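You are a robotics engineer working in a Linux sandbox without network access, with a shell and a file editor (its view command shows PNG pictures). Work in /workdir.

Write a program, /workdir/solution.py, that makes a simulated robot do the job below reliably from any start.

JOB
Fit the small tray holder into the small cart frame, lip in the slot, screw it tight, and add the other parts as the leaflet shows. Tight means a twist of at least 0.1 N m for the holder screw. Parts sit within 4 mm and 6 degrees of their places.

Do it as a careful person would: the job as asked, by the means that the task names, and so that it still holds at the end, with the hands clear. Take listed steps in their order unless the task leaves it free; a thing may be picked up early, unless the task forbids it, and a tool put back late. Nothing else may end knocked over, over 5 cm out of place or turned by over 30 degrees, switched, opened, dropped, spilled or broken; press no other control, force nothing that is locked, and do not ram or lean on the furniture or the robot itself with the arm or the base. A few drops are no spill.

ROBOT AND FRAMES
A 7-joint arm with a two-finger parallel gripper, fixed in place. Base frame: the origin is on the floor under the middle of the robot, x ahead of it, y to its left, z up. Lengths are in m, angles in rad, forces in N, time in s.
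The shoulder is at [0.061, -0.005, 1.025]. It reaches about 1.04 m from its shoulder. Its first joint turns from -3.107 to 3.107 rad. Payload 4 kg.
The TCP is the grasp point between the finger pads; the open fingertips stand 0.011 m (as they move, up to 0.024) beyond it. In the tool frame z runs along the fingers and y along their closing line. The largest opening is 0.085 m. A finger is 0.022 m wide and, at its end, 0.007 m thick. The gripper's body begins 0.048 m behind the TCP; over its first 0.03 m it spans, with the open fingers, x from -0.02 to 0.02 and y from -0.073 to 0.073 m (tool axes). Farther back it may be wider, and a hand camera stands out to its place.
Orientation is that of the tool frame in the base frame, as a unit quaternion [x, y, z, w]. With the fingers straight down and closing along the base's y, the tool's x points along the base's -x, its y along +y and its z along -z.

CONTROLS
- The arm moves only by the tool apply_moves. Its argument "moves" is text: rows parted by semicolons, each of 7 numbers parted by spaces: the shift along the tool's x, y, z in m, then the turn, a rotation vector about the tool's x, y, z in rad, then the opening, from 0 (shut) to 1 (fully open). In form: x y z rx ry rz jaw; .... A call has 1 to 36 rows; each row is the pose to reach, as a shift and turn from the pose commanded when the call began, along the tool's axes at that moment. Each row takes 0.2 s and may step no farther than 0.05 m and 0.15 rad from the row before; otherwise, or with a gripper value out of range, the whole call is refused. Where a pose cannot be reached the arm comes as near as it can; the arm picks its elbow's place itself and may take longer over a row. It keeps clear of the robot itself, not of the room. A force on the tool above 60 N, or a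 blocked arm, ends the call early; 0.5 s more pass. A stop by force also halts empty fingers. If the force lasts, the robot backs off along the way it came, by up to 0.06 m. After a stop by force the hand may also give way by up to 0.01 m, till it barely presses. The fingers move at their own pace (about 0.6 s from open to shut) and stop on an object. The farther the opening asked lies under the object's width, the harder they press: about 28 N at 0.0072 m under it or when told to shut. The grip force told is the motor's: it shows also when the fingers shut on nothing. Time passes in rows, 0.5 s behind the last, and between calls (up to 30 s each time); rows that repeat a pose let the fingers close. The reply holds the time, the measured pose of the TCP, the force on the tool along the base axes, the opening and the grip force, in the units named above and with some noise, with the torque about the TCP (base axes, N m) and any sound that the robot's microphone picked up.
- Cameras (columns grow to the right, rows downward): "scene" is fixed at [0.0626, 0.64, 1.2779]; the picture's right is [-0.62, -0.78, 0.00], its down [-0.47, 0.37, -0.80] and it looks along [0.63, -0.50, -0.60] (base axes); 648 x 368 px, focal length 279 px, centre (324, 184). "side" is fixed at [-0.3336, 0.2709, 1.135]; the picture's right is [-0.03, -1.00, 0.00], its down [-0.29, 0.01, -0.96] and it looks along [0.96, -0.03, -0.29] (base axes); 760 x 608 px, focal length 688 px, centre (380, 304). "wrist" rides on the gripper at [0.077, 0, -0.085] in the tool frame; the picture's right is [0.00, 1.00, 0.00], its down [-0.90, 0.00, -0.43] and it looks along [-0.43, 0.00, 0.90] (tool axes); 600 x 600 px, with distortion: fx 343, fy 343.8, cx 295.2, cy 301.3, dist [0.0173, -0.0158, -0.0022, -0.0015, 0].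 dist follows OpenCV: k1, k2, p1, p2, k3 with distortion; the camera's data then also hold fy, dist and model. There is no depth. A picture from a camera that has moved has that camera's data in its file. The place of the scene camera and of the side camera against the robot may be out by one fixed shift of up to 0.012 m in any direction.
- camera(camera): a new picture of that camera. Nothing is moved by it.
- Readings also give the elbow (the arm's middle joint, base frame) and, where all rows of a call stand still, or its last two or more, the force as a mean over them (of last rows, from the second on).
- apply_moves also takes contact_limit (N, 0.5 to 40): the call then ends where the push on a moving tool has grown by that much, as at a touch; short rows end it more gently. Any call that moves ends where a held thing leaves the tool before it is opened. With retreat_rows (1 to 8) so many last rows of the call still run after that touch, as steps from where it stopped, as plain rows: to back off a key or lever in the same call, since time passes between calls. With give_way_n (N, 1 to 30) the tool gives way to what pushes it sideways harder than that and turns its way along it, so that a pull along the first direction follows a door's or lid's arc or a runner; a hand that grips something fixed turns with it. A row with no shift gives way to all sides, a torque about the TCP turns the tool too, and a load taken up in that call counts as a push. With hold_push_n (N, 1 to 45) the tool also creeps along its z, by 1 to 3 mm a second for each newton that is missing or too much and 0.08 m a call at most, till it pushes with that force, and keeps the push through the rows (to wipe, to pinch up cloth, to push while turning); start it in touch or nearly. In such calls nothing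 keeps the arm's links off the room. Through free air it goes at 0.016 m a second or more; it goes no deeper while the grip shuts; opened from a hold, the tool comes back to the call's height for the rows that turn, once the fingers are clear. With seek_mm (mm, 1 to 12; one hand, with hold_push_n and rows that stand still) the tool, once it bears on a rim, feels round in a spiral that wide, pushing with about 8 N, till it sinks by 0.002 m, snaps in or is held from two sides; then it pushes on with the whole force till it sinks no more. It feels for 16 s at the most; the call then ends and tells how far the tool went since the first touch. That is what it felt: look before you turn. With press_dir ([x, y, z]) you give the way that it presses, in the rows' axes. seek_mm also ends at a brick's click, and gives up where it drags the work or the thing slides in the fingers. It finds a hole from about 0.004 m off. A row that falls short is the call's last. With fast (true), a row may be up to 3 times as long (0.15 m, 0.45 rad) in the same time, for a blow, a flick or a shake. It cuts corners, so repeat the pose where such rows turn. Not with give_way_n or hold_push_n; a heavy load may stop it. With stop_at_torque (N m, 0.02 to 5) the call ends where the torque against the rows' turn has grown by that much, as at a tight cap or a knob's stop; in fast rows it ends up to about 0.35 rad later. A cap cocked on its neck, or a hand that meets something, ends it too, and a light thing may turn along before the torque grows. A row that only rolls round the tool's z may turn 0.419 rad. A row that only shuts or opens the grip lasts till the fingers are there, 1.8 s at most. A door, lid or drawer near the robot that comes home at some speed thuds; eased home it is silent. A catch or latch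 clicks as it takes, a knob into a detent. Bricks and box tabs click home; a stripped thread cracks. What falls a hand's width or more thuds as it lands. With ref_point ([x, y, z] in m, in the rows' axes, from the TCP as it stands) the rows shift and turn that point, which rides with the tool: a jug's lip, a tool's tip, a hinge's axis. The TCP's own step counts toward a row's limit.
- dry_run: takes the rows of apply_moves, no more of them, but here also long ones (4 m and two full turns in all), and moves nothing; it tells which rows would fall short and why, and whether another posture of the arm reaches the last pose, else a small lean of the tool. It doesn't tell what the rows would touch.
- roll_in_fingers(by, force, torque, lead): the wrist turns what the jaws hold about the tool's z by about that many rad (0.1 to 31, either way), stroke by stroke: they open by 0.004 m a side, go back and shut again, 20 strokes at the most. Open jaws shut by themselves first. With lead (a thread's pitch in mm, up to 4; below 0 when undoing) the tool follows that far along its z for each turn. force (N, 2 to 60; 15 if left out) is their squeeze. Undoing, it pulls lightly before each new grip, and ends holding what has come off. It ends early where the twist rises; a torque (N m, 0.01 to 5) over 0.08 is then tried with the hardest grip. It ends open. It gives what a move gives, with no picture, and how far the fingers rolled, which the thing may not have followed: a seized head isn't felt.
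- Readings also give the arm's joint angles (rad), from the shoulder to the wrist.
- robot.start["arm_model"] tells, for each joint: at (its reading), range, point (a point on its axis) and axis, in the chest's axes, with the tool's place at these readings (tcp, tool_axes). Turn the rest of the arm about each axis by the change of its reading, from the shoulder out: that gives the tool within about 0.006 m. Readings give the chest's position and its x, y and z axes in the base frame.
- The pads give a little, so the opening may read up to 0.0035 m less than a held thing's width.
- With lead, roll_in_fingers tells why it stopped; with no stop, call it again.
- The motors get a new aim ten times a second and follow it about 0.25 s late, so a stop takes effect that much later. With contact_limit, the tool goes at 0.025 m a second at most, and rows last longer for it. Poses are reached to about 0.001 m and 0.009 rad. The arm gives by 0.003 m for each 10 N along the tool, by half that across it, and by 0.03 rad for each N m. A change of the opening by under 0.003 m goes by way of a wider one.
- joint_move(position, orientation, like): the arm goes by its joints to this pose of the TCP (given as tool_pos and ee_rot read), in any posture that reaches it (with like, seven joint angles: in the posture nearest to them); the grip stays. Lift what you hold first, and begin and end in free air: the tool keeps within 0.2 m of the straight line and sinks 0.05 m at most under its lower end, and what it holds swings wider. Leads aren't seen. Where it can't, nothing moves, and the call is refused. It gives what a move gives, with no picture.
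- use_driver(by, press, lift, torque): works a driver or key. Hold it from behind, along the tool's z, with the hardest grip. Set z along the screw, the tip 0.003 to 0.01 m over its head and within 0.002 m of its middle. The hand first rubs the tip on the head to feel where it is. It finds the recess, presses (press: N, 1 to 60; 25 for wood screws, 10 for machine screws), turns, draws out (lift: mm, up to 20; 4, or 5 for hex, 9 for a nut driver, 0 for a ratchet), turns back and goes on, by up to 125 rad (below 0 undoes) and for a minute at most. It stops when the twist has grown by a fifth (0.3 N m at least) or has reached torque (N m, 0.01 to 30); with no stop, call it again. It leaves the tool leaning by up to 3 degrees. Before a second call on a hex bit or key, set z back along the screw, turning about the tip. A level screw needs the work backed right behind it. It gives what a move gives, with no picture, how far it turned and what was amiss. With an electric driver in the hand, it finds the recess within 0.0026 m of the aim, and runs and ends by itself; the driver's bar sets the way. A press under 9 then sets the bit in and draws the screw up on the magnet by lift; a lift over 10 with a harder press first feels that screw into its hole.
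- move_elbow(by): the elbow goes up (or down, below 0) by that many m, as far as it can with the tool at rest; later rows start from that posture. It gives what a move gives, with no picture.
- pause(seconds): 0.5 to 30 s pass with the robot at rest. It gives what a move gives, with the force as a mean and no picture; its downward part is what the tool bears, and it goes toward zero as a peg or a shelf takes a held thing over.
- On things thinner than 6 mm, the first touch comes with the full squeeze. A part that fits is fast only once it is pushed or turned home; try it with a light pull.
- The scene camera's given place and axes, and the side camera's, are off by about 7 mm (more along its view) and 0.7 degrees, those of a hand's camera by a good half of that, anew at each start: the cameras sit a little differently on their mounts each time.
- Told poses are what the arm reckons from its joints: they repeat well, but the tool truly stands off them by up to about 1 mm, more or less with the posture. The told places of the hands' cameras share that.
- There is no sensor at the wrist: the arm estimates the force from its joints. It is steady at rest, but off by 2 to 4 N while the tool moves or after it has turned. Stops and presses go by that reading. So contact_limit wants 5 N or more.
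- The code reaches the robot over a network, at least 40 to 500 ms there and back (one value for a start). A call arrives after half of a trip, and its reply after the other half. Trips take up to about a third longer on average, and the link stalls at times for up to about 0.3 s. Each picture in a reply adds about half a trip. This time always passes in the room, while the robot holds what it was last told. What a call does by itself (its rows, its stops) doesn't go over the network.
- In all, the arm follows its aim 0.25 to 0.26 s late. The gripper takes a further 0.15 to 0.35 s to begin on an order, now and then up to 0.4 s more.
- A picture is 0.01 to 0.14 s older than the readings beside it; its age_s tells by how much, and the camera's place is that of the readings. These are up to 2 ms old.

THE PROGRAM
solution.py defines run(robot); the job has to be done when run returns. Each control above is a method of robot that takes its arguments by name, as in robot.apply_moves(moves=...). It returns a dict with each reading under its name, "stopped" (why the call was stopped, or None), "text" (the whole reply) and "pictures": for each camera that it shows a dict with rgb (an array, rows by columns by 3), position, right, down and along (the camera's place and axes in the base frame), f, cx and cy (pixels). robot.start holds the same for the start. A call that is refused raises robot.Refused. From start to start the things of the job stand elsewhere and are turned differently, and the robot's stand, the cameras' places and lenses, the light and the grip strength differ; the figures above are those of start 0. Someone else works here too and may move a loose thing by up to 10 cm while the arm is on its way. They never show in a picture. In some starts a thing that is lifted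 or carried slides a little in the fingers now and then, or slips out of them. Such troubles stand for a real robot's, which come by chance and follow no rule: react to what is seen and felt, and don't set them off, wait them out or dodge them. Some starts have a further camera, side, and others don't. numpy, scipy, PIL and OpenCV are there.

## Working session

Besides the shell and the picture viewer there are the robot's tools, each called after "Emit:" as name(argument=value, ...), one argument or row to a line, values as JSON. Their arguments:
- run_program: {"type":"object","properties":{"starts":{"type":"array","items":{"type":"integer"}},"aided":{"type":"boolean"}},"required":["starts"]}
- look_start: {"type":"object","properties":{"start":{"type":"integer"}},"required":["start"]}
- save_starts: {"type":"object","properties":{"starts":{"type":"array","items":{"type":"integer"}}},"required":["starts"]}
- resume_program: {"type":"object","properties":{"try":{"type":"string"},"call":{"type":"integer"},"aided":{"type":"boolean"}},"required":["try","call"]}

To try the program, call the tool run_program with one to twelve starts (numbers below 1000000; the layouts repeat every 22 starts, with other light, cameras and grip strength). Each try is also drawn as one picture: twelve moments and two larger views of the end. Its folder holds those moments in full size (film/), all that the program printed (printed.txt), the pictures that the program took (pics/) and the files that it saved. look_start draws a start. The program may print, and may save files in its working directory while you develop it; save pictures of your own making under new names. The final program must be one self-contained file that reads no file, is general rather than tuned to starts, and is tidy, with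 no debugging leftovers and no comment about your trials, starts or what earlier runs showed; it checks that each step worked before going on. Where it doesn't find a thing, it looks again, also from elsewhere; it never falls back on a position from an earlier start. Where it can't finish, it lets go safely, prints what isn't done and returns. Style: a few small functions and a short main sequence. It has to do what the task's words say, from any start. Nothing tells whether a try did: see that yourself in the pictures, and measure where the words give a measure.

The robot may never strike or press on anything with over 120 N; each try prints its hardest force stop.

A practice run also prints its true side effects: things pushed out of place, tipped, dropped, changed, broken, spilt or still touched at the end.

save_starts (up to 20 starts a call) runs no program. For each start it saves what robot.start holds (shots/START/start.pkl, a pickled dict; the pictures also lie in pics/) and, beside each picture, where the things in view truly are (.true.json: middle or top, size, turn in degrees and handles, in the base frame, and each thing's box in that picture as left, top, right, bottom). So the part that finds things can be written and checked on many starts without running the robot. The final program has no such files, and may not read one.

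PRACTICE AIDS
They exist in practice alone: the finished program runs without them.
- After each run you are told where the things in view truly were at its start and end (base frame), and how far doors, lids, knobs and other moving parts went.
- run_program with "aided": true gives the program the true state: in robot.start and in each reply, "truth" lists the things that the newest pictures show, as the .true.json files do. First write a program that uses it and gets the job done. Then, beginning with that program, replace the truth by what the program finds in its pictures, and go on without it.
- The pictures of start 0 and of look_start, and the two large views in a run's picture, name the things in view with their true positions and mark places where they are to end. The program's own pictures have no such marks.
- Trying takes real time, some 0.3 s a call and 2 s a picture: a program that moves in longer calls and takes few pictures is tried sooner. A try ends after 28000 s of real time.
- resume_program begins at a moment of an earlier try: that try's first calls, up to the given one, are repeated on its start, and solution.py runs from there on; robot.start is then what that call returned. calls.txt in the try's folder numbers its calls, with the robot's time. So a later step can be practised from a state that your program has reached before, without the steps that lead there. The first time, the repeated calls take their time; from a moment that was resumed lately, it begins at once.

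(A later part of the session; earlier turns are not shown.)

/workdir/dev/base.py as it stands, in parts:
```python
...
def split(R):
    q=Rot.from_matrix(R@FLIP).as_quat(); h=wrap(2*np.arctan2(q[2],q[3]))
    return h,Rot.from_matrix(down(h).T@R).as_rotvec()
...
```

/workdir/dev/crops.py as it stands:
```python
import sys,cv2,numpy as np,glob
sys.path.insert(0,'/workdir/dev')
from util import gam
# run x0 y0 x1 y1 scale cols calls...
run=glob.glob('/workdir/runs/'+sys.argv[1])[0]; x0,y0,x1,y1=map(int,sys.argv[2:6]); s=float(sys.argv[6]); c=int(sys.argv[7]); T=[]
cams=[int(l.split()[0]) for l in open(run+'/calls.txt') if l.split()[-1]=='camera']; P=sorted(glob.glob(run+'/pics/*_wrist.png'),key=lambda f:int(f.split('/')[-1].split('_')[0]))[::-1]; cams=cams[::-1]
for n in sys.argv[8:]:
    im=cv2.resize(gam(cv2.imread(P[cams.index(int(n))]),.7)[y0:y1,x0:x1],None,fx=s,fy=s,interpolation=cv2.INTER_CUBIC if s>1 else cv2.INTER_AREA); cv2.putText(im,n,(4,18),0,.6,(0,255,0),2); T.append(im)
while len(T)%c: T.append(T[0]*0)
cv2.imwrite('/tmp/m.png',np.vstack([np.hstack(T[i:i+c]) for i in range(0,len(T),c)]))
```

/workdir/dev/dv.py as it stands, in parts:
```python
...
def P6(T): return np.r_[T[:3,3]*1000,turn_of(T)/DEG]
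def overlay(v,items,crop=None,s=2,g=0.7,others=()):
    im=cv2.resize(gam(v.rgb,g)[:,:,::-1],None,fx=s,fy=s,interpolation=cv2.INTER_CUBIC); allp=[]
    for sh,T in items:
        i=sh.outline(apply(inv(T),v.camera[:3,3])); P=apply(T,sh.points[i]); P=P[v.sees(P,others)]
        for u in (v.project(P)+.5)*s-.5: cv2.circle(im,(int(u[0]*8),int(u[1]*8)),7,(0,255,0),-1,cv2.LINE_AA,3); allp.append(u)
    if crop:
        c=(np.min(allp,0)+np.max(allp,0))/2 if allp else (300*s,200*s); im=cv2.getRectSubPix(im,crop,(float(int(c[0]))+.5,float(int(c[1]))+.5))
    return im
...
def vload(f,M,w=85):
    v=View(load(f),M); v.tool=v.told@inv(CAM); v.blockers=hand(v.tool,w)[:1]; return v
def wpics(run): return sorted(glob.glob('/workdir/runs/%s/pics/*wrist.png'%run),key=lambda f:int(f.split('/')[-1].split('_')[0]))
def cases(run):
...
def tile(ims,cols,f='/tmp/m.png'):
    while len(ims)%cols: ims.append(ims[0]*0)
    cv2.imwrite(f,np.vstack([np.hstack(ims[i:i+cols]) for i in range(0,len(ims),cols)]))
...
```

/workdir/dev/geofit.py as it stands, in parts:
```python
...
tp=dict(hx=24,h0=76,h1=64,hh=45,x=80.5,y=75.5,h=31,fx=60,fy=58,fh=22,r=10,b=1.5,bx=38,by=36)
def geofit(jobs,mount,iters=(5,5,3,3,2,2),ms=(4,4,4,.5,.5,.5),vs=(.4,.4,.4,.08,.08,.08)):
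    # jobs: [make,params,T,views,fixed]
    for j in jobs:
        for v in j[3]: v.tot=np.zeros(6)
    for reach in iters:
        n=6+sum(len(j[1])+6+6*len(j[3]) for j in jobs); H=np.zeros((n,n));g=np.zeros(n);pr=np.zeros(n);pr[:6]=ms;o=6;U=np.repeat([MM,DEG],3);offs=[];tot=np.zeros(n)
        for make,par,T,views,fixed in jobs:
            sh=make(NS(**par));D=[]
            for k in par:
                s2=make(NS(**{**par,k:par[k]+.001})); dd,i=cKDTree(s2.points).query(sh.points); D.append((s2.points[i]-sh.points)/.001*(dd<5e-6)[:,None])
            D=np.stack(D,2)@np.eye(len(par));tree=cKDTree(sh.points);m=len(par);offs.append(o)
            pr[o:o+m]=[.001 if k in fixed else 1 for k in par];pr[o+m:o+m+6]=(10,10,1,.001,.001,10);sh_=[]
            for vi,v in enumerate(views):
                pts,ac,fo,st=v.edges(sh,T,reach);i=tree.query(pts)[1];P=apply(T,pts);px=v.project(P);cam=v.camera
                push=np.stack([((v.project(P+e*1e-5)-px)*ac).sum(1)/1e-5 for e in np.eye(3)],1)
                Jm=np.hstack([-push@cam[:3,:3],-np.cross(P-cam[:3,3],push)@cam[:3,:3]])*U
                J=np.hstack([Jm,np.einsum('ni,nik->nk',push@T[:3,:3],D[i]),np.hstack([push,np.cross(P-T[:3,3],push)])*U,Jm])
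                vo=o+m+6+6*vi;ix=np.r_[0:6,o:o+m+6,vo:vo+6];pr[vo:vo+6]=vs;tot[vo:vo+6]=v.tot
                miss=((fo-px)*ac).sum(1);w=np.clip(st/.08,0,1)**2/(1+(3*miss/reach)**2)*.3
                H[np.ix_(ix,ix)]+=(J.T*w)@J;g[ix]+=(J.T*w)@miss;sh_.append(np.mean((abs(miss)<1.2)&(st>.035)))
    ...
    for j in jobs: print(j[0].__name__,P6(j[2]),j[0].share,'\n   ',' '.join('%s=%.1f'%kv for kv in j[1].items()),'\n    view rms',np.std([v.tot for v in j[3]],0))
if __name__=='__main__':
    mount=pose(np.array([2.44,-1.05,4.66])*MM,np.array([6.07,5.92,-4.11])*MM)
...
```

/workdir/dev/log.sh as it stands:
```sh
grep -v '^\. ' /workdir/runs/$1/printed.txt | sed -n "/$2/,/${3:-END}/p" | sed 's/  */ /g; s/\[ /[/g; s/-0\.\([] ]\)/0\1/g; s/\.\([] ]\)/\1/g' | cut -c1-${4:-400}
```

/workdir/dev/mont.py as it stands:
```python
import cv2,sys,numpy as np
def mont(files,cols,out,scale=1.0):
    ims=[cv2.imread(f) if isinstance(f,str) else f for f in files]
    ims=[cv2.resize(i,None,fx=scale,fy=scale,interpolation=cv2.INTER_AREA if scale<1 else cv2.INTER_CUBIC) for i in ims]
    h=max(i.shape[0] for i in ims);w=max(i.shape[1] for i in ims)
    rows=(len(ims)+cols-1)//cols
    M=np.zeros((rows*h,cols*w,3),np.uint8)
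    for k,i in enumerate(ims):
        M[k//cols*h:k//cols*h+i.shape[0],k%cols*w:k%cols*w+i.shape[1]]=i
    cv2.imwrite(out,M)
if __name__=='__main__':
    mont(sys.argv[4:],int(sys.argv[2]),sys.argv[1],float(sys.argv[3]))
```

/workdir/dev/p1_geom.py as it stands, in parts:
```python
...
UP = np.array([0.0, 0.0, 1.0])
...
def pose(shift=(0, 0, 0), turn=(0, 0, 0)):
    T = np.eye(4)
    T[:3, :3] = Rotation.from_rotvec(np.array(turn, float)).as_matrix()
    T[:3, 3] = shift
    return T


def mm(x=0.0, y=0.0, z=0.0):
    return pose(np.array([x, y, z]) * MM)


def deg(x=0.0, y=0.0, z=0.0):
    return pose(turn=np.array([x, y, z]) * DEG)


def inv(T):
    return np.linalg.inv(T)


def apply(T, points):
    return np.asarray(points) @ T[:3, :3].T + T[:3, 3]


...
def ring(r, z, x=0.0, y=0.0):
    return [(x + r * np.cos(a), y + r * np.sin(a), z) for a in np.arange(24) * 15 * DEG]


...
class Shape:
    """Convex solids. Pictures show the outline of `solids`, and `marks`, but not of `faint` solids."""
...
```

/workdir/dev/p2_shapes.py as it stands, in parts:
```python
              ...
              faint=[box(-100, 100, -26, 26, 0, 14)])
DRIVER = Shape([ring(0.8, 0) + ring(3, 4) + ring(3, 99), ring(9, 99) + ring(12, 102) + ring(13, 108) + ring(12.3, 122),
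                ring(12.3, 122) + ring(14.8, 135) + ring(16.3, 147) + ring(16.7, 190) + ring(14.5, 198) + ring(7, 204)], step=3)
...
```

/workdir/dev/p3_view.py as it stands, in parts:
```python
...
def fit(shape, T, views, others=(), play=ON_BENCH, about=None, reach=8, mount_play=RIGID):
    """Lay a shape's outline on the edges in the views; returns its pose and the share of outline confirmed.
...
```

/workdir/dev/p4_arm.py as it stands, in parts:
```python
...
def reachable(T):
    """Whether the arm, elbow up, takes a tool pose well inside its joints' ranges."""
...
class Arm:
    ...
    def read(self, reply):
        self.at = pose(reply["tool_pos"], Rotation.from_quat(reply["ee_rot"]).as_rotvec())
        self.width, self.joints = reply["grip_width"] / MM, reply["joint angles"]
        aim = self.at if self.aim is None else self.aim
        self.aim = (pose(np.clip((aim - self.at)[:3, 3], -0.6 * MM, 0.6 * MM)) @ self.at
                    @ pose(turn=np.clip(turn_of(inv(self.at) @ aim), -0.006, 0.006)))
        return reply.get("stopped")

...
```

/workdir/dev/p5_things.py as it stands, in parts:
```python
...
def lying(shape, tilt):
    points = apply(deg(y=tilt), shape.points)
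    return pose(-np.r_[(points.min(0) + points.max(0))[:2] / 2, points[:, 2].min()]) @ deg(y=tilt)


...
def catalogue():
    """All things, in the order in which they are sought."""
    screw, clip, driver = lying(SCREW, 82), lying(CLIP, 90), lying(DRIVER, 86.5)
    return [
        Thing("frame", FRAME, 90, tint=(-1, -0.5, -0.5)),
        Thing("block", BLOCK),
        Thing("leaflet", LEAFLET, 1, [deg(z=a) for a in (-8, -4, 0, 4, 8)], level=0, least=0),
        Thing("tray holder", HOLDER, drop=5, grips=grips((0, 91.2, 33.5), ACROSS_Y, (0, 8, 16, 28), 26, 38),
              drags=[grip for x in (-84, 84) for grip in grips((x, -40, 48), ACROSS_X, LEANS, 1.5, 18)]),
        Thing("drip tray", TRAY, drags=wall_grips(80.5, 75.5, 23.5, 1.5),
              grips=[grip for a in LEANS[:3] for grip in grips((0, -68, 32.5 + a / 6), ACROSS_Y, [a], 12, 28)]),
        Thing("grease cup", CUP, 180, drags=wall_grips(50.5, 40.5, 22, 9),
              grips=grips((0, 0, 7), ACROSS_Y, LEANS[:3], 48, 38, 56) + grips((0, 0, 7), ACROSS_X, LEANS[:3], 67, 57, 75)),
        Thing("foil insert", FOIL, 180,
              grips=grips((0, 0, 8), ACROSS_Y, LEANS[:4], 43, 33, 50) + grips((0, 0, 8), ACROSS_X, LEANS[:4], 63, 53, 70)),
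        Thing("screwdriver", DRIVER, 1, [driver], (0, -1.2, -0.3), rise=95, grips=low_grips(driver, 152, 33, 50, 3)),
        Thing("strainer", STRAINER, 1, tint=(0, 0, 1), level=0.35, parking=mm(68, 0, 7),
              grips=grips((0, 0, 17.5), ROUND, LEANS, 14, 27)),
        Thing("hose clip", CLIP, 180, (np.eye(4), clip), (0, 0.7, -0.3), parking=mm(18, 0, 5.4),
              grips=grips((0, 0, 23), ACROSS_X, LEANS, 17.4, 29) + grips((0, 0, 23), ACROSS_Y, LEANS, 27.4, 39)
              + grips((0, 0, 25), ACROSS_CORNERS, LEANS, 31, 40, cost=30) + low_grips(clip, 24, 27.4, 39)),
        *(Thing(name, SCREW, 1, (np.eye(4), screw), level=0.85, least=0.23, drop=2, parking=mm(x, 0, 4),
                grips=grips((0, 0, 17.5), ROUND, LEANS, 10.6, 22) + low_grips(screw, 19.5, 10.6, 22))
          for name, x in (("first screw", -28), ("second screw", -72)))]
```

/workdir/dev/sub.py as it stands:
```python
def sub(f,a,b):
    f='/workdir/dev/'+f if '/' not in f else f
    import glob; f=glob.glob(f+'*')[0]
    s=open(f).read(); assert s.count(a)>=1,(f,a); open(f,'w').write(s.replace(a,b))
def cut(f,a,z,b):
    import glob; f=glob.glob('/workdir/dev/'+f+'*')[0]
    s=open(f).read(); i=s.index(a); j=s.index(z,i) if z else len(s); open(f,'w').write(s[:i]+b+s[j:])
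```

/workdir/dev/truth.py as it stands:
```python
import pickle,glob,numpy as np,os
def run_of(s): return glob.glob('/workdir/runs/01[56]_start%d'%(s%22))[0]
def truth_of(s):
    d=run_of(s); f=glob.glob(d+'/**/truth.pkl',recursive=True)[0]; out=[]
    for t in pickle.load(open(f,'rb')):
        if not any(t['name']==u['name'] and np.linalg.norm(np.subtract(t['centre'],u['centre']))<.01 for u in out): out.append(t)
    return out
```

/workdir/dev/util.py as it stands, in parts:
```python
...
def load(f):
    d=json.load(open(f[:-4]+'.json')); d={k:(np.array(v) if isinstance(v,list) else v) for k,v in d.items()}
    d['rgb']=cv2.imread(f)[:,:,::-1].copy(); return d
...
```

```bash
cd /workdir; sh dev/log.sh 030_start13 "== tighten" | head -70; echo ----; sh dev/log.sh 030_start17 "== tighten" | head -60; ls runs/030_start1*/ runs/030_start17/*/ | head -60; python - <<'E'
import json,glob
for t in json.load(open(glob.glob('shots/0/pics/*scene*.true.json')[0]))['things']: print(t)
E
```

```text
== tighten the screws @146 t=603 cpu=25
 @146 pick screwdriver [-411.3 37.6 7.2] y-101 t86.5 roll/lean [-55 0 52] w 33
 @148 move_elbow [-447.4 -158.4 140.7] [-1.9, 1.6, -4.5] 0.0504 {'out of reach, approached as far as the arm can': 'row 1'}
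 @151 confirm screwdriver 0.49 moved [0.1 0.2 0.9 0.2 0 0 ] [-411.3 37.6 7.2] y-101 t86.5 TRUE d[0 1.4 1.6] t0
 @151 FAULT the screwdriver is not where it was
 w 50.4 f 0.0
 @159 move_elbow [-431.4 2.7 248.2] [-3.2, -1.4, -0.1] 0.0852 {'out of reach, approached as far as the arm can': 'row 1'}
 match screwdriver [-411.3 37.5 7.2] y-101 t86.5 0.68/0.38 alt 0.25/0.33
 @160 SEEK screwdriver [-411.3 37.5 7.2] y-101 t86.5
 @160 pick screwdriver [-411.3 37.5 7.2] y-101 t86.5 roll/lean [-55 0 52] w 33
 @166 confirm screwdriver 0.45 moved [0.1 0.1 0.9 0.2 0 0 ] [-411.3 37.5 7.2] y-101 t86.5 TRUE d[0.2 1.5 1.6] t0
 @166 FAULT the screwdriver is not where it was
 w 50.4 f 0.1
 @172 move_elbow [-354.8 -154.7 223.7] [-2.1, 2.4, 0.6] 0.0852 {'out of reach, approached as far as the arm can': 'row 1'}
 @175 move_elbow [-430.9 2.7 248.7] [-2.0, 1.0, 1.1] 0.0852 {'out of reach, approached as far as the arm can': 'row 1'}
 match screwdriver [-411.4 37.6 7.2] y-101 t86.5 0.67/0.38 alt 0.27/0.33
 @176 SEEK screwdriver [-411.4 37.6 7.2] y-101 t86.5
 @176 pick screwdriver [-411.4 37.6 7.2] y-101 t86.5 roll/lean [-55 0 52] w 33
 @182 confirm screwdriver 0.47 moved [0.1 0.4 0.9 0.2 0 0 ] [-411.4 37.6 7.2] y-101 t86.5 TRUE d[0.2 1.4 1.6] t0
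 @182 FAULT the screwdriver is not where it was
 w 50.4 f 0.1
 @188 move_elbow [-354.9 -154.3 223.5] [-2.1, 2.2, -0.4] 0.0852 {'out of reach, approached as far as the arm can': 'row 1'}
 match screwdriver [-411.4 37.6 7.2] y-101 t86.5 0.65/0.37 alt 0.25/0.33
 @191 SEEK screwdriver [-411.4 37.6 7.2] y-101 t86.5
 @191 pick screwdriver [-411.4 37.6 7.2] y-101 t86.5 roll/lean [-55 0 52] w 33
 @197 confirm screwdriver 0.59 moved [0.1 -0.2 0.8 0.1 0 0 ] [-411.7 36.8 7.2] y-101 t86.5 TRUE d[0.7 2.2 1.6] t0
 @201 confirm screwdriver 0.80 moved [0.2 0.2 3.4 0.4 0 0 ] [-412.2 33.4 7.2] y-101 t86.5 TRUE d[1.9 5.4 1.6] t1
 w 33.2 f 35.4
 @203 place [106 0 0] y-60 t0.0 roll/lean [53 1 -35]
 @207 hold screwdriver w33.2 ['0.77', '0.87', '0.87', '0.62', '0.67'] [-0.4 0.2 -0.1 0 0.1 0 ] TRUE d[-0.4 2.3 -5.2] t86
 @209 hold screwdriver w33.2 ['0.74', '0.88', '0.86', '0.61', '0.58'] [-0.3 0.5 -0.1 0.1 0.1 0 ] TRUE d[-0.6 2.7 -4.8] t86
 @209 confirm frame 0.95 moved [-0.1 0.9 0 0 0 0 ] [0 0 0] y0 t0.0 
 @212 apply_moves [102.6 8.8 164.9] [1.2, 0.1, -0.7] 0.0332 {'stopped': 'stopped in row 21: the force on the tool changed by as much '}
 @214 FAULT the hand met something on its way
 @215 hold screwdriver w33.2 ['0.67', '0.91', '0.84', '0.58', '0.59'] [-0.4 0.6 -0.1 0.1 0.1 0 ] USED [-0.5 0.5 -1.3 -0.1 0.4 -0.1] TRUE d[-1.4 2 -3.9] t86
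 @216 place [-412.1 32.2 7.2] y-101 t86.5 roll/lean [-55 0 52]
 @220 hold screwdriver w33.2 ['0.63', '0.85', '0.88', '0.48', '0.68'] [0.5 -0.4 0.1 -0.1 -0.2 0 ] USED [0.7 -0.3 1.1 0.1 0.2 0.2] TRUE d[1.7 5.3 3.2] t1
 @222 hold screwdriver w33.2 ['0.79', '0.82', '0.82', '0.57', '0.70'] [0 -0.3 0 -0.1 0 0 ] TRUE d[0.6 5.1 2.5] t1
 release at [-412.6 33 8.4] y-101 t86.8
 @228 confirm screwdriver 0.66 moved [0 -1.6 0 -0.1 0 0 ] [-413.7 32.5 7.2] y-101 t86.5 TRUE d[1.4 5.1 1.6] t0
 @237 move_elbow [-434.5 -1.9 249.2] [-0.5, -2.4, -0.6] 0.0852 {'out of reach, approached as far as the arm can': 'row 1'}
 match screwdriver [-413.1 36.9 7.2] y-101 t86.5 0.65/0.37 alt 0.24/0.33
 @238 SEEK screwdriver [-413.1 36.9 7.2] y-101 t86.5
 @238 pick screwdriver [-413.1 36.9 7.2] y-101 t86.5 roll/lean [-55 0 52] w 33
 @244 confirm screwdriver 0.50 moved [0.1 -0.1 1.5 0.2 0 0 ] [-413.1 36.9 7.2] y-101 t86.5 TRUE d[0.4 0.8 1.6] t0
 @244 FAULT the screwdriver is not where it was
 w 50.0 f 0.1
g.symmetry), base):
 File "solution.py", line 948, in bring
 self.pick(thing, move.grip, move.slant_out)
 File "solution.py", line 882, in pick
 need(self.confirm(thing, arm.look()), f"the {thing.name} is not where it was")
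 File "solution.py", line 393, in need
 raise Fault(trouble)
<run_path>.Fault: the screwdriver is not where it was
END calls 246 cpu 30 ['@151 the screwdriver is not where it was', '@166 the screwdriver is not where it was', '@182 the screwdriver is not where it was', '@214 the hand met something on its way', '@244 the screwdriver is not where it was', 'CRASH']
----
== tighten the screws @161 t=612 cpu=25
 @161 pick screwdriver [-435.6 117 7.2] y-96 t86.5 roll/lean [-46 0 52] w 33
 @163 move_elbow [-456.7 -84.8 139 ] [-1.8, 0.3, 1.5] 0.0497 {'out of reach, approached as far as the arm can': 'row 1'}
 @166 confirm screwdriver 0.40 moved [0.1 0.5 1.8 0.4 0 0 ] [-435.6 117 7.2] y-96 t86.5 TRUE d[0.2 0.7 1.6] t0
 @166 FAULT the screwdriver is not where it was
 w 49.7 f 0.0
 @174 move_elbow [-433.7 66.4 252.4] [0.5, 0.3, -2.2] 0.0853 {'out of reach, approached as far as the arm can': 'row 1'}
 match screwdriver [-435.4 117.1 7.2] y-96 t86.5 0.65/0.40 alt 0.38/0.32
 @175 SEEK screwdriver [-435.4 117.1 7.2] y-96 t86.5
 @175 pick screwdriver [-435.4 117.1 7.2] y-96 t86.5 roll/lean [-46 0 52] w 33
 @180 confirm screwdriver 0.41 moved [0.1 0.2 1.6 0.1 0 0 ] [-435.4 117.1 7.2] y-96 t86.5 TRUE d[0.3 0.6 1.6] t0
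 @180 FAULT the screwdriver is not where it was
 w 50.4 f 0.1
 @186 move_elbow [-376.8 -80.4 223.6] [1.7, 1.2, -0.6] 0.0853 {'out of reach, approached as far as the arm can': 'row 1'}
 @189 move_elbow [-433.2 66.4 252.3] [2.0, 0.7, 0.5] 0.0853 {'out of reach, approached as far as the arm can': 'row 1'}
 match screwdriver [-435.4 117 7.2] y-96 t86.5 0.66/0.40 alt 0.35/0.32
 @190 SEEK screwdriver [-435.4 117 7.2] y-96 t86.5
 @190 pick screwdriver [-435.4 117 7.2] y-96 t86.5 roll/lean [-46 0 52] w 33
 @195 confirm screwdriver 0.34 moved [0.1 0.1 1.9 0.2 0 0 ] [-435.4 117 7.2] y-96 t86.5 TRUE d[0.2 0.7 1.6] t0
 @195 FAULT the screwdriver is not where it was
 w 50.4 f 0.1
 @201 move_elbow [-377.7 -80.9 224 ] [1.5, -0.4, 0.6] 0.0853 {'out of reach, approached as far as the arm can': 'row 1'}
 @204 move_elbow [-432.8 66.5 252.2] [0.7, -1.0, -1.1] 0.0853 {'out of reach, approached as far as the arm can': 'row 1'}
 match screwdriver [-435.3 116.9 7.2] y-96 t86.5 0.66/0.40 alt 0.37/0.32
 @205 SEEK screwdriver [-435.3 116.9 7.2] y-96 t86.5
 @205 pick screwdriver [-435.3 116.9 7.2] y-96 t86.5 roll/lean [-46 0 52] w 33
 @210 confirm screwdriver 0.44 moved [0.1 -0.1 1.8 0.1 0 0 ] [-435.3 116.9 7.2] y-96 t86.5 TRUE d[0.2 0.8 1.6] t0
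 @210 FAULT the screwdriver is not where it was
 w 50.4 f 0.1
 @216 move_elbow [-376.9 -80.7 224.4] [1.2, -0.2, 0.8] 0.0853 {'out of reach, approached as far as the arm can': 'row 1'}
 match screwdriver [-435.5 116.8 7.2] y-96 t86.5 0.67/0.40 alt 0.34/0.32
 @219 SEEK screwdriver [-435.5 116.8 7.2] y-96 t86.5
 @219 pick screwdriver [-435.5 116.8 7.2] y-96 t86.5 roll/lean [-46 0 52] w 33
 @224 confirm screwdriver 0.39 moved [0.1 0.2 1.7 0.1 0 0 ] [-435.5 116.8 7.2] y-96 t86.5 TRUE d[0.4 0.9 1.6] t0
 @224 FAULT the screwdriver is not where it was
 w 50.4 f 0.1
g.symmetry), base):
 File "solution.py", line 948, in bring
 self.pick(thing, move.grip, move.slant_out)
 File "solution.py", line 882, in pick
 need(self.confirm(thing, arm.look()), f"the {thing.name} is not where it was")
 File "solution.py", line 393, in need
 raise Fault(trouble)
<run_path>.Fault: the screwdriver is not where it was
END calls 226 cpu 29 ['@166 the screwdriver is not where it was', '@180 the screwdriver is not where it was', '@195 the screwdriver is not where it was', '@210 the screwdriver is not where it was', '@224 the screwdriver is not where it was', 'CRASH']
runs/030_start13/:
calls.txt
cases.pkl
film
film.png
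pics
printed.txt
solution.py
state_000.pkl
state_039.pkl
state_058.pkl
state_079.pkl
state_112.pkl
state_146.pkl

runs/030_start17/:
calls.txt
cases.pkl
film
film.png
pics
printed.txt
solution.py
state_000.pkl
state_039.pkl
state_073.pkl
state_093.pkl
state_127.pkl
state_161.pkl

runs/030_start17/film/:
00_0s.png
01_20s.png
02_51s.png
03_86s.png
04_113s.png
05_138s.png
06_174s.png
07_204s.png
08_389s.png
09_496s.png
10_679s.png
11_785s.png

runs/030_start17/pics/:
000_scene.json
000_scene.png
000_side.json
000_side.png
000_wrist.json
000_wrist.png
004_wrist.json
004_wrist.png
008_wrist.json
008_wrist.png
011_wrist.json
011_wrist.png
014_wrist.json
014_wrist.png
016_wrist.json
{'name': 'small tray holder', 'centre': [0.283, 0.402, 0.769], 'size': [0.17, 0.215, 0.058], 'yaw': -38.0, 'tilt': 0, 'foot_top_z': [0.74, 0.798], 'box': [293, 249, 417, 336]}
{'name': 'grease cup', 'centre': [0.605, 0.047, 0.755], 'size': [0.11, 0.09, 0.03], 'yaw': 129.0, 'tilt': 0, 'foot_top_z': [0.74, 0.77], 'box': [347, 155, 376, 179]}
{'name': 'foil insert', 'centre': [0.787, -0.012, 0.756], 'size': [0.097, 0.077, 0.033], 'yaw': 98.0, 'tilt': 0, 'foot_top_z': [0.74, 0.773], 'box': [323, 131, 355, 152]}
{'name': 'small drip tray', 'centre': [0.757, 0.229, 0.763], 'size': [0.162, 0.152, 0.046], 'yaw': 154.0, 'tilt': 0, 'foot_top_z': [0.74, 0.786], 'box': [267, 149, 318, 183]}
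{'name': 'drain strainer', 'centre': [0.521, 0.264, 0.754], 'size': [0.04, 0.04, 0.028], 'yaw': -140.0, 'tilt': 0, 'foot_top_z': [0.74, 0.768], 'box': [321, 203, 335, 215]}
{'name': 'holder screw', 'centre': [0.598, 0.487, 0.751], 'size': [0.011, 0.011, 0.022], 'yaw': 141.0, 'tilt': 0, 'foot_top_z': [0.74, 0.762]}
{'name': 'holder screw', 'centre': [0.592, 0.34, 0.751], 'size': [0.011, 0.011, 0.022], 'yaw': -101.0, 'tilt': 0, 'foot_top_z': [0.74, 0.762]}
{'name': 'hose clip', 'centre': [0.468, 0.613, 0.757], 'size': [0.018, 0.028, 0.035], 'yaw': 4.0, 'tilt': 0, 'foot_top_z': [0.74, 0.775], 'box': [202, 280, 221, 300]}
```

```bash
cd /workdir; python dev/crops.py '030_start13' 0 0 600 600 1 3 151 201 209 159 228 207; cp /tmp/m.png /tmp/m1.png; python - <<'E'
exec(open('/workdir/dev/dv.py').read())
for c in cases('030_start13'):
    if c.name=='screwdriver' and c.n in(151,209): print([t for t in c.truth if 'driver' in t['name']])
E
```

```text
[{'name': 'cross screwdriver', 'centre': [0.467, 0.324, 0.755], 'size': [0.204, 0.034, 0.031], 'yaw': -10.0, 'tilt': 0, 'foot_top_z': [0.74, 0.771], 'handles': [[0.411, 0.334, 0.755]]}]
[{'name': 'cross screwdriver', 'centre': [0.531, -0.211, 0.931], 'size': [0.204, 0.034, 0.031], 'yaw': 40.0, 'tilt': 86, 'foot_top_z': [0.828, 1.034], 'handles': [[0.528, -0.214, 0.988]]}]Traceback (most recent call last):
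  File "/workdir/dev/crops.py", line 8, in <module>
    im=cv2.resize(gam(cv2.imread(P[cams.index(int(n))]),.7)[y0:y1,x0:x1],None,fx=s,fy=s,interpolation=cv2.INTER_CUBIC if s>1 else cv2.INTER_AREA); cv2.putText(im,n,(4,18),0,.6,(0,255,0),2); T.append(im)
                                   ~~~~~~~~~~^^^^^^^^
ValueError: 159 is not in list
```

View /tmp/m1.png

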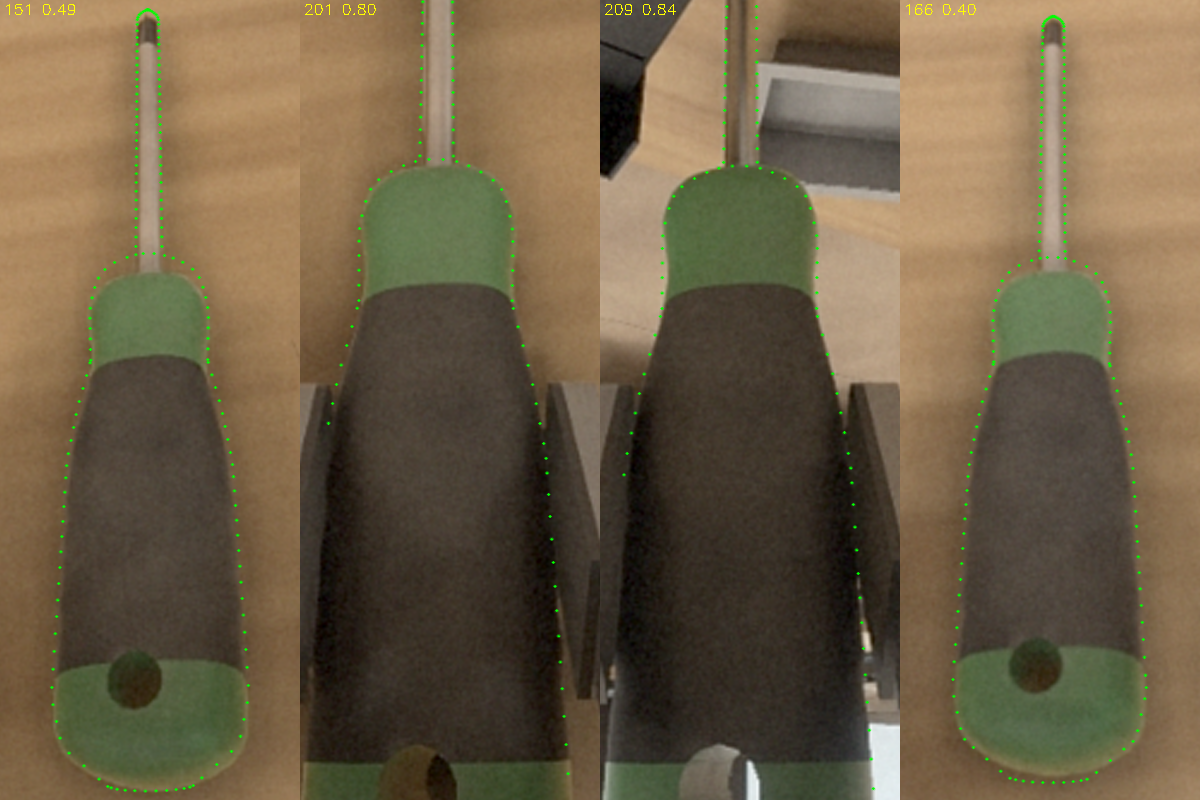

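```bash
cd /workdir; grep camera runs/030_start13/calls.txt | awk '$1>145{printf $1" "}'; python dev/crops.py '030_start13' 0 0 600 600 .8 3 151 201 209 160 215 207
```

```text
151 155 157 160 166 170 173 176 182 186 189 191 197 201 207 209 215 220 222 228 233 235 238 244 
```

View /tmp/m.png

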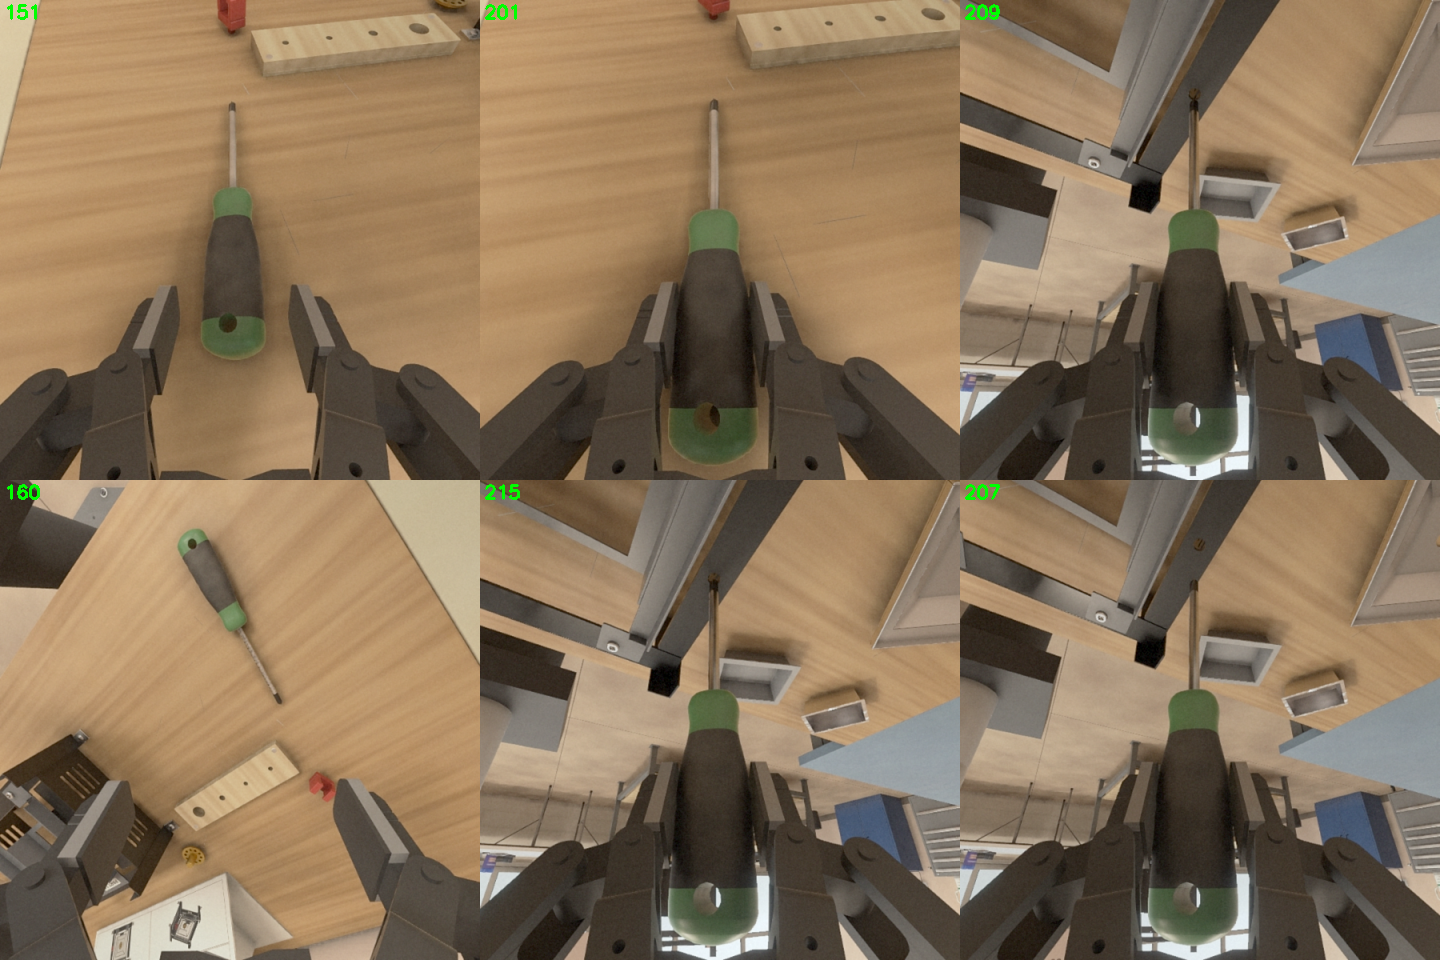

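```bash
cd /workdir; cat > /tmp/g.py <<'E'
exec(open('/workdir/dev/geofit.py').read().split("if __name__")[0])
def drv(p): return Shape([ring(p.t0, p.z0) + ring(p.rs, p.z1) + ring(p.rs, 104), ring(p.a, p.za) + ring(p.b, p.za+2.5) + ring(p.c, 110) + ring(p.d, p.zd),
   ring(p.d, p.zd) + ring(p.e, 135) + ring(p.f, 147) + ring(p.g, 165)+ ring(p.h, 188) + ring(p.i, 197) + ring(p.k,201.5)+ring(6, p.zj)],
   marks=[ring(p.d+.1,p.zd),ring(p.h+.1,p.zh),ring(p.rs+.1,p.zt)], step=3)
dp=dict(t0=.8,z0=0,rs=2.6,z1=4,a=8,za=102,b=11.5,c=12.7,d=12,zd=122,e=14.4,f=15.8,g=16.2,h=16.3,i=14.5,k=11,zj=204,zh=180,zt=10)
for run,ns in (('030_start13',(151,155,157,160,166,170,173,176,182,197,201)),('030_start17',None)):
    C=[c for c in cases(run) if c.name=='screwdriver']; c=C[0]
    cams=[int(l.split()[0]) for l in open('runs/%s/calls.txt'%run) if l.split()[-1]=='camera'][::-1]; P=wpics(run)[::-1]
    ns=ns or [n for n in cams if 165<n<200]
    M=c.mount.copy(); V=[vload(P[cams.index(n)],M,50 if n in [q.n for q in C] else 85) for n in ns]
    mid=apply(c.T,(0,0,.102)); yaw=np.arctan2(c.T[1,2],c.T[0,2])
    T=pose((mid[0],mid[1],.7555),yaw*UP)@deg(y=90)@mm(z=-102)
    jobs=[[drv,dict(dp),T,V,('z0',)]]
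    geofit(jobs,M,(8,8,5,5,3,3,2,2),ms=(.01,)*6,vs=(.2,.2,.2,.05,.05,.05))
    T=jobs[0][2]; print(apply(T,(0,0,.102)),[t['centre'] for t in c.truth if 'driver' in t['name']],apply(T,(0,0,.102))*1000)
    S=drv(NS(**jobs[0][1]))
    if run.endswith('13'): tile([overlay(V[i],[(S,T)],(400,900)) for i in (0,3,10)],3)
E
python /tmp/g.py
```

```text
mount [-0.04 -1.96  3.26  0.18  0.52  0.46]
drv [ 564.82  305.35  753.1  -121.58   11.55  121.58] [0.82 0.9  0.8  0.64 0.8  0.89 0.78 0.68 0.8  0.82 0.78] 
    t0=0.1 z0=0.0 rs=2.2 z1=3.3 a=7.5 za=102.0 b=11.2 c=12.7 d=11.9 zd=125.6 e=14.4 f=16.0 g=16.7 h=16.7 i=15.9 k=12.0 zj=203.6 zh=180.9 zt=13.9 
    view rms [0.06 0.03 0.03 0.01 0.01 0.02]
[0.46 0.32 0.75] [[0.467, 0.324, 0.755]] [464.64 324.56 753.1 ]
mount [-1.74  3.22  0.28 -0.09  0.05  0.04]
drv [ 645.53  329.72  753.8  -124.11    6.67  124.11] [0.98 0.84 0.76 0.85 0.98 0.84 0.75 0.82 0.98 0.82] 
    t0=0.4 z0=0.0 rs=2.0 z1=3.3 a=8.2 za=101.9 b=11.3 c=12.6 d=11.9 zd=125.4 e=14.3 f=15.9 g=16.4 h=16.5 i=15.6 k=11.1 zj=203.0 zh=185.3 zt=14.2 
    view rms [0.07 0.05 0.02 0.02 0.02 0.02]
[0.54 0.34 0.75] [[0.546, 0.34, 0.755]] [544.12 340.66 753.8 ]
```

View /tmp/m.png

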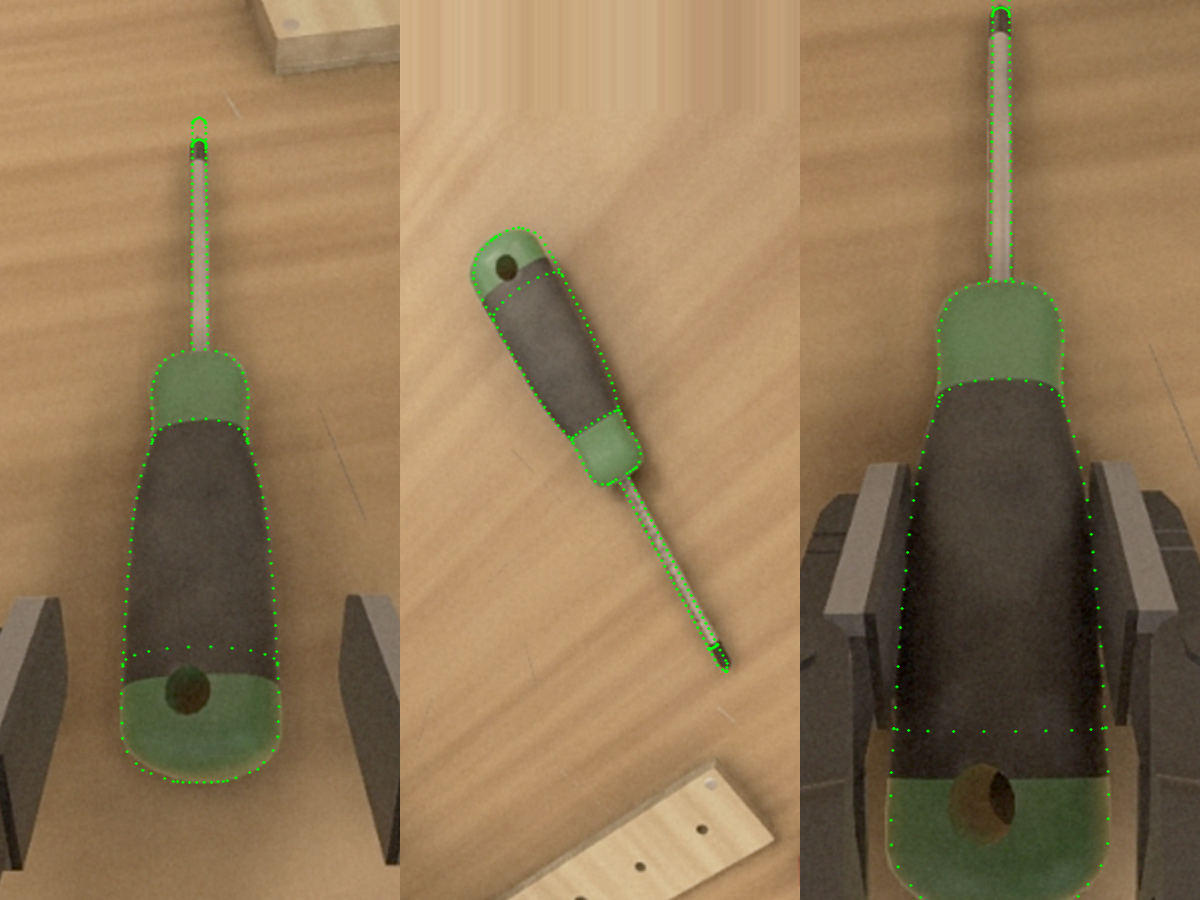

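```bash
cd /workdir; sed -i 's/pr\[o+m:o+m+6\]=(10,10,1,.001,.001,10)/pr[o+m:o+m+6]=PP/; s/^def geofit/PP=(10,10,1,.001,.001,10)\ndef geofit/' dev/geofit.py; sed -i 's/@deg(y=90)@mm(z=-102)/@deg(y=86)@mm(z=-102); PP=(10,10,3,3,3,10)/; s/zh=180/zh=186/; s/zd=122/zd=125/; s/\.7555/.7535/' /tmp/g.py; echo '    print("tilt",np.arccos(T[2,2])/DEG,"tip z",T[2,3])' >> /tmp/g.py; python /tmp/g.py
```

```text
mount [-0.03 -1.97  3.26  0.18  0.54  0.46]
drv [ 565.83  305.15  744.74 -119.02   14.81  126.88] [0.95 0.97 0.99 0.99 0.92 0.94 0.99 0.99 0.93 0.92 0.86] 
    t0=-0.3 z0=-0.0 rs=2.2 z1=3.0 a=7.7 za=102.9 b=11.9 c=12.7 d=12.2 zd=127.3 e=14.1 f=15.8 g=16.4 h=16.3 i=15.8 k=12.9 zj=204.7 zh=188.2 zt=15.1 
    view rms [0.05 0.05 0.03 0.02 0.01 0.01]
[0.47 0.32 0.75] [[0.467, 0.324, 0.755]] [465.81 324.25 750.68]
tilt 86.65722090525527 tip z 0.7447367653905682
mount [-1.74  3.22  0.28 -0.09  0.07  0.05]
drv [ 646.51  329.6   745.48 -119.41    3.78  126.08] [0.98 0.95 0.96 1.   0.98 0.95 0.97 0.99 1.   0.93] 
    t0=0.6 z0=-0.0 rs=2.0 z1=2.2 a=8.8 za=103.3 b=12.3 c=12.5 d=12.2 zd=127.1 e=14.2 f=15.7 g=16.3 h=16.1 i=15.6 k=12.3 zj=204.3 zh=187.5 zt=14.9 
    view rms [0.06 0.03 0.03 0.01 0.02 0.01]
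[0.55 0.34 0.75] [[0.546, 0.34, 0.755]] [545.26 340.52 751.26]
tilt 86.75458524039188 tip z 0.7454829046929243
```

View /tmp/m.png

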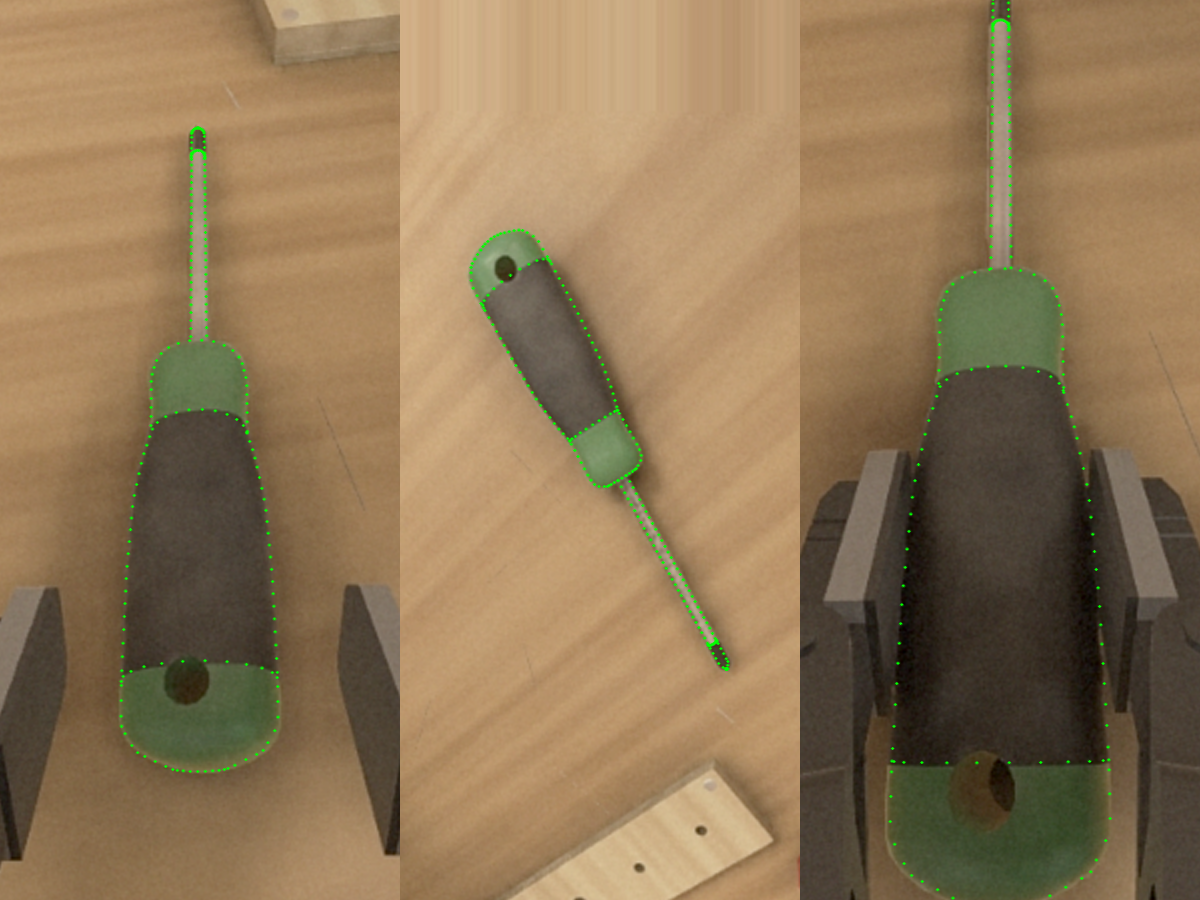

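```bash
cd /workdir; python - <<'E'
exec(open('/workdir/dev/sub.py').read())
cut('p2','DRIVER = Shape','LEAFLET',"""DRIVER = Shape([ring(0.5, 0) + ring(2.5, 3) + ring(2.5, 103), ring(8, 103) + ring(12, 105.5) + ring(12.6, 110) + ring(12.2, 127),
                ring(12.2, 127) + ring(14.2, 135) + ring(15.8, 147) + ring(16.3, 165) + ring(16.3, 188) + ring(15.7, 197)
                + ring(12.6, 201.5) + ring(6, 204.3)], marks=[ring(2.7, 15), ring(12.4, 127), ring(16.5, 187.8)], step=3)
""") if 0 else None
import glob
print([ (f,'DRIVER = Shape' in open(f).read()) for f in glob.glob('dev/p[12]*')])
cut('p2_','DRIVER = Shape','LEAFLET',"""DRIVER = Shape([ring(0.5, 0) + ring(2.5, 3) + ring(2.5, 103), ring(8, 103) + ring(12, 105.5) + ring(12.6, 110) + ring(12.2, 127),
                ring(12.2, 127) + ring(14.2, 135) + ring(15.8, 147) + ring(16.3, 165) + ring(16.3, 188) + ring(15.7, 197)
                + ring(12.6, 201.5) + ring(6, 204.3)], marks=[ring(2.7, 15), ring(12.4, 127), ring(16.5, 187.8)], step=3)
""")
sub('p5_','lying(DRIVER, 86.5)','lying(DRIVER, 87)')
exec(open('/workdir/dev/dv.py').read())
print(P6(lying(DRIVER,87)))
for c in cases('030_start13'):
    if c.name=='screwdriver':
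        v=c.view(); T,s=fit(DRIVER,c.T,[v],c.others,(4,4,0,0,0,5) if c.kind=='confirm' else (4,4,4,2,2,2),reach=12)
        print(c.n,c.kind,'%.2f'%s,P6(inv(c.T)@T),'tcp',P6(inv(c.F)@c.at)[:3],'tip',P6(inv(c.F)@T)[:3], P6(c.tool) if c.kind=='hold' else '', reachable(c.at))
E
sed -n '208,217p' runs/030_start13/calls.txt
```

```text
[('dev/p2_shapes.py', True), ('dev/p1_geom.py', False)]
[-102.15    0.      8.05    0.     87.      0.  ]
151 confirm 0.73 [ 0.09  0.43  1.44  0.36  0.   -0.02] tcp [-447.2  -156.98   53.2 ] tip [-411.1    36.13    7.22]  True
166 confirm 0.70 [ 0.08  0.55  1.25  0.34 -0.   -0.02] tcp [-447.5  -156.48   53.5 ] tip [-411.02   36.15    7.22]  True
182 confirm 0.75 [ 0.07  0.73  1.07  0.44 -0.   -0.03] tcp [-447.3  -156.48   53.3 ] tip [-410.85   36.43    7.22]  True
197 confirm 0.73 [ 0.07  0.03  1.13  0.18  0.   -0.01] tcp [-447.2  -156.38   53.9 ] tip [-411.6    36.48    7.22]  True
201 confirm 0.65 [-0.04  0.86 -0.59  0.54 -0.   -0.03] tcp [-441.11 -122.08   26.5 ] tip [-410.79   37.22    7.22]  True
207 hold 0.75 [-0.05  0.25 -2.25 -0.07 -1.48  0.68] tcp [102.28   2.38 281.3 ] tip [105.44  -5.65 119.96] [ -9.59   1.39 159.03  -0.4  145.4   -0.83] True
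209 hold 0.75 [-0.94  0.42 -2.53 -0.03 -1.2   0.74] tcp [102.38   9.18 253.9 ] tip [105.35   1.62  92.31] [ -9.59   1.39 159.03  -0.4  145.4   -0.83] True
215 hold 0.66 [-4.23  0.12 -2.41 -0.27  0.26  0.02] tcp [102.68   8.77 249.3 ] tip [103.74   4.02  87.84] [ -9.59   1.39 159.03  -0.4  145.4   -0.83] True
220 hold 0.72 [-2.2  -0.28 -0.26  0.1  -0.05 -0.01] tcp [-442.   -123.12  149.3 ] tip [-412.51   33.91  132.03] [-10.09   0.56 160.26  -0.47 145.04  -0.66] True
222 hold 0.80 [ 0.9  -0.23 -1.43 -0.03 -1.77  0.98] tcp [-442.   -122.92  124.  ] tip [-412.59   33.93  102.9 ] [-11.37   1.08 159.08  -0.3  144.84  -0.78] True
228 confirm 0.77 [-0.21 -1.31 -3.42  0.04  0.   -0.  ] tcp [-447.67 -157.03   56.8 ] tip [-412.71   35.8     7.22]  True
244 confirm 0.73 [ 0.09  0.36  1.4   0.38 -0.   -0.02] tcp [-450.47 -156.13   53.3 ] tip [-412.98   35.5     7.22]  True
208 757.8 s apply_moves
209 757.9 s camera
210 759.3 s apply_moves
211 765.1 s apply_moves
212 770.1 s apply_moves
213 771.5 s apply_moves
214 775.9 s apply_moves
215 776.0 s camera
216 778.4 s apply_moves
217 779.6 s apply_moves
```

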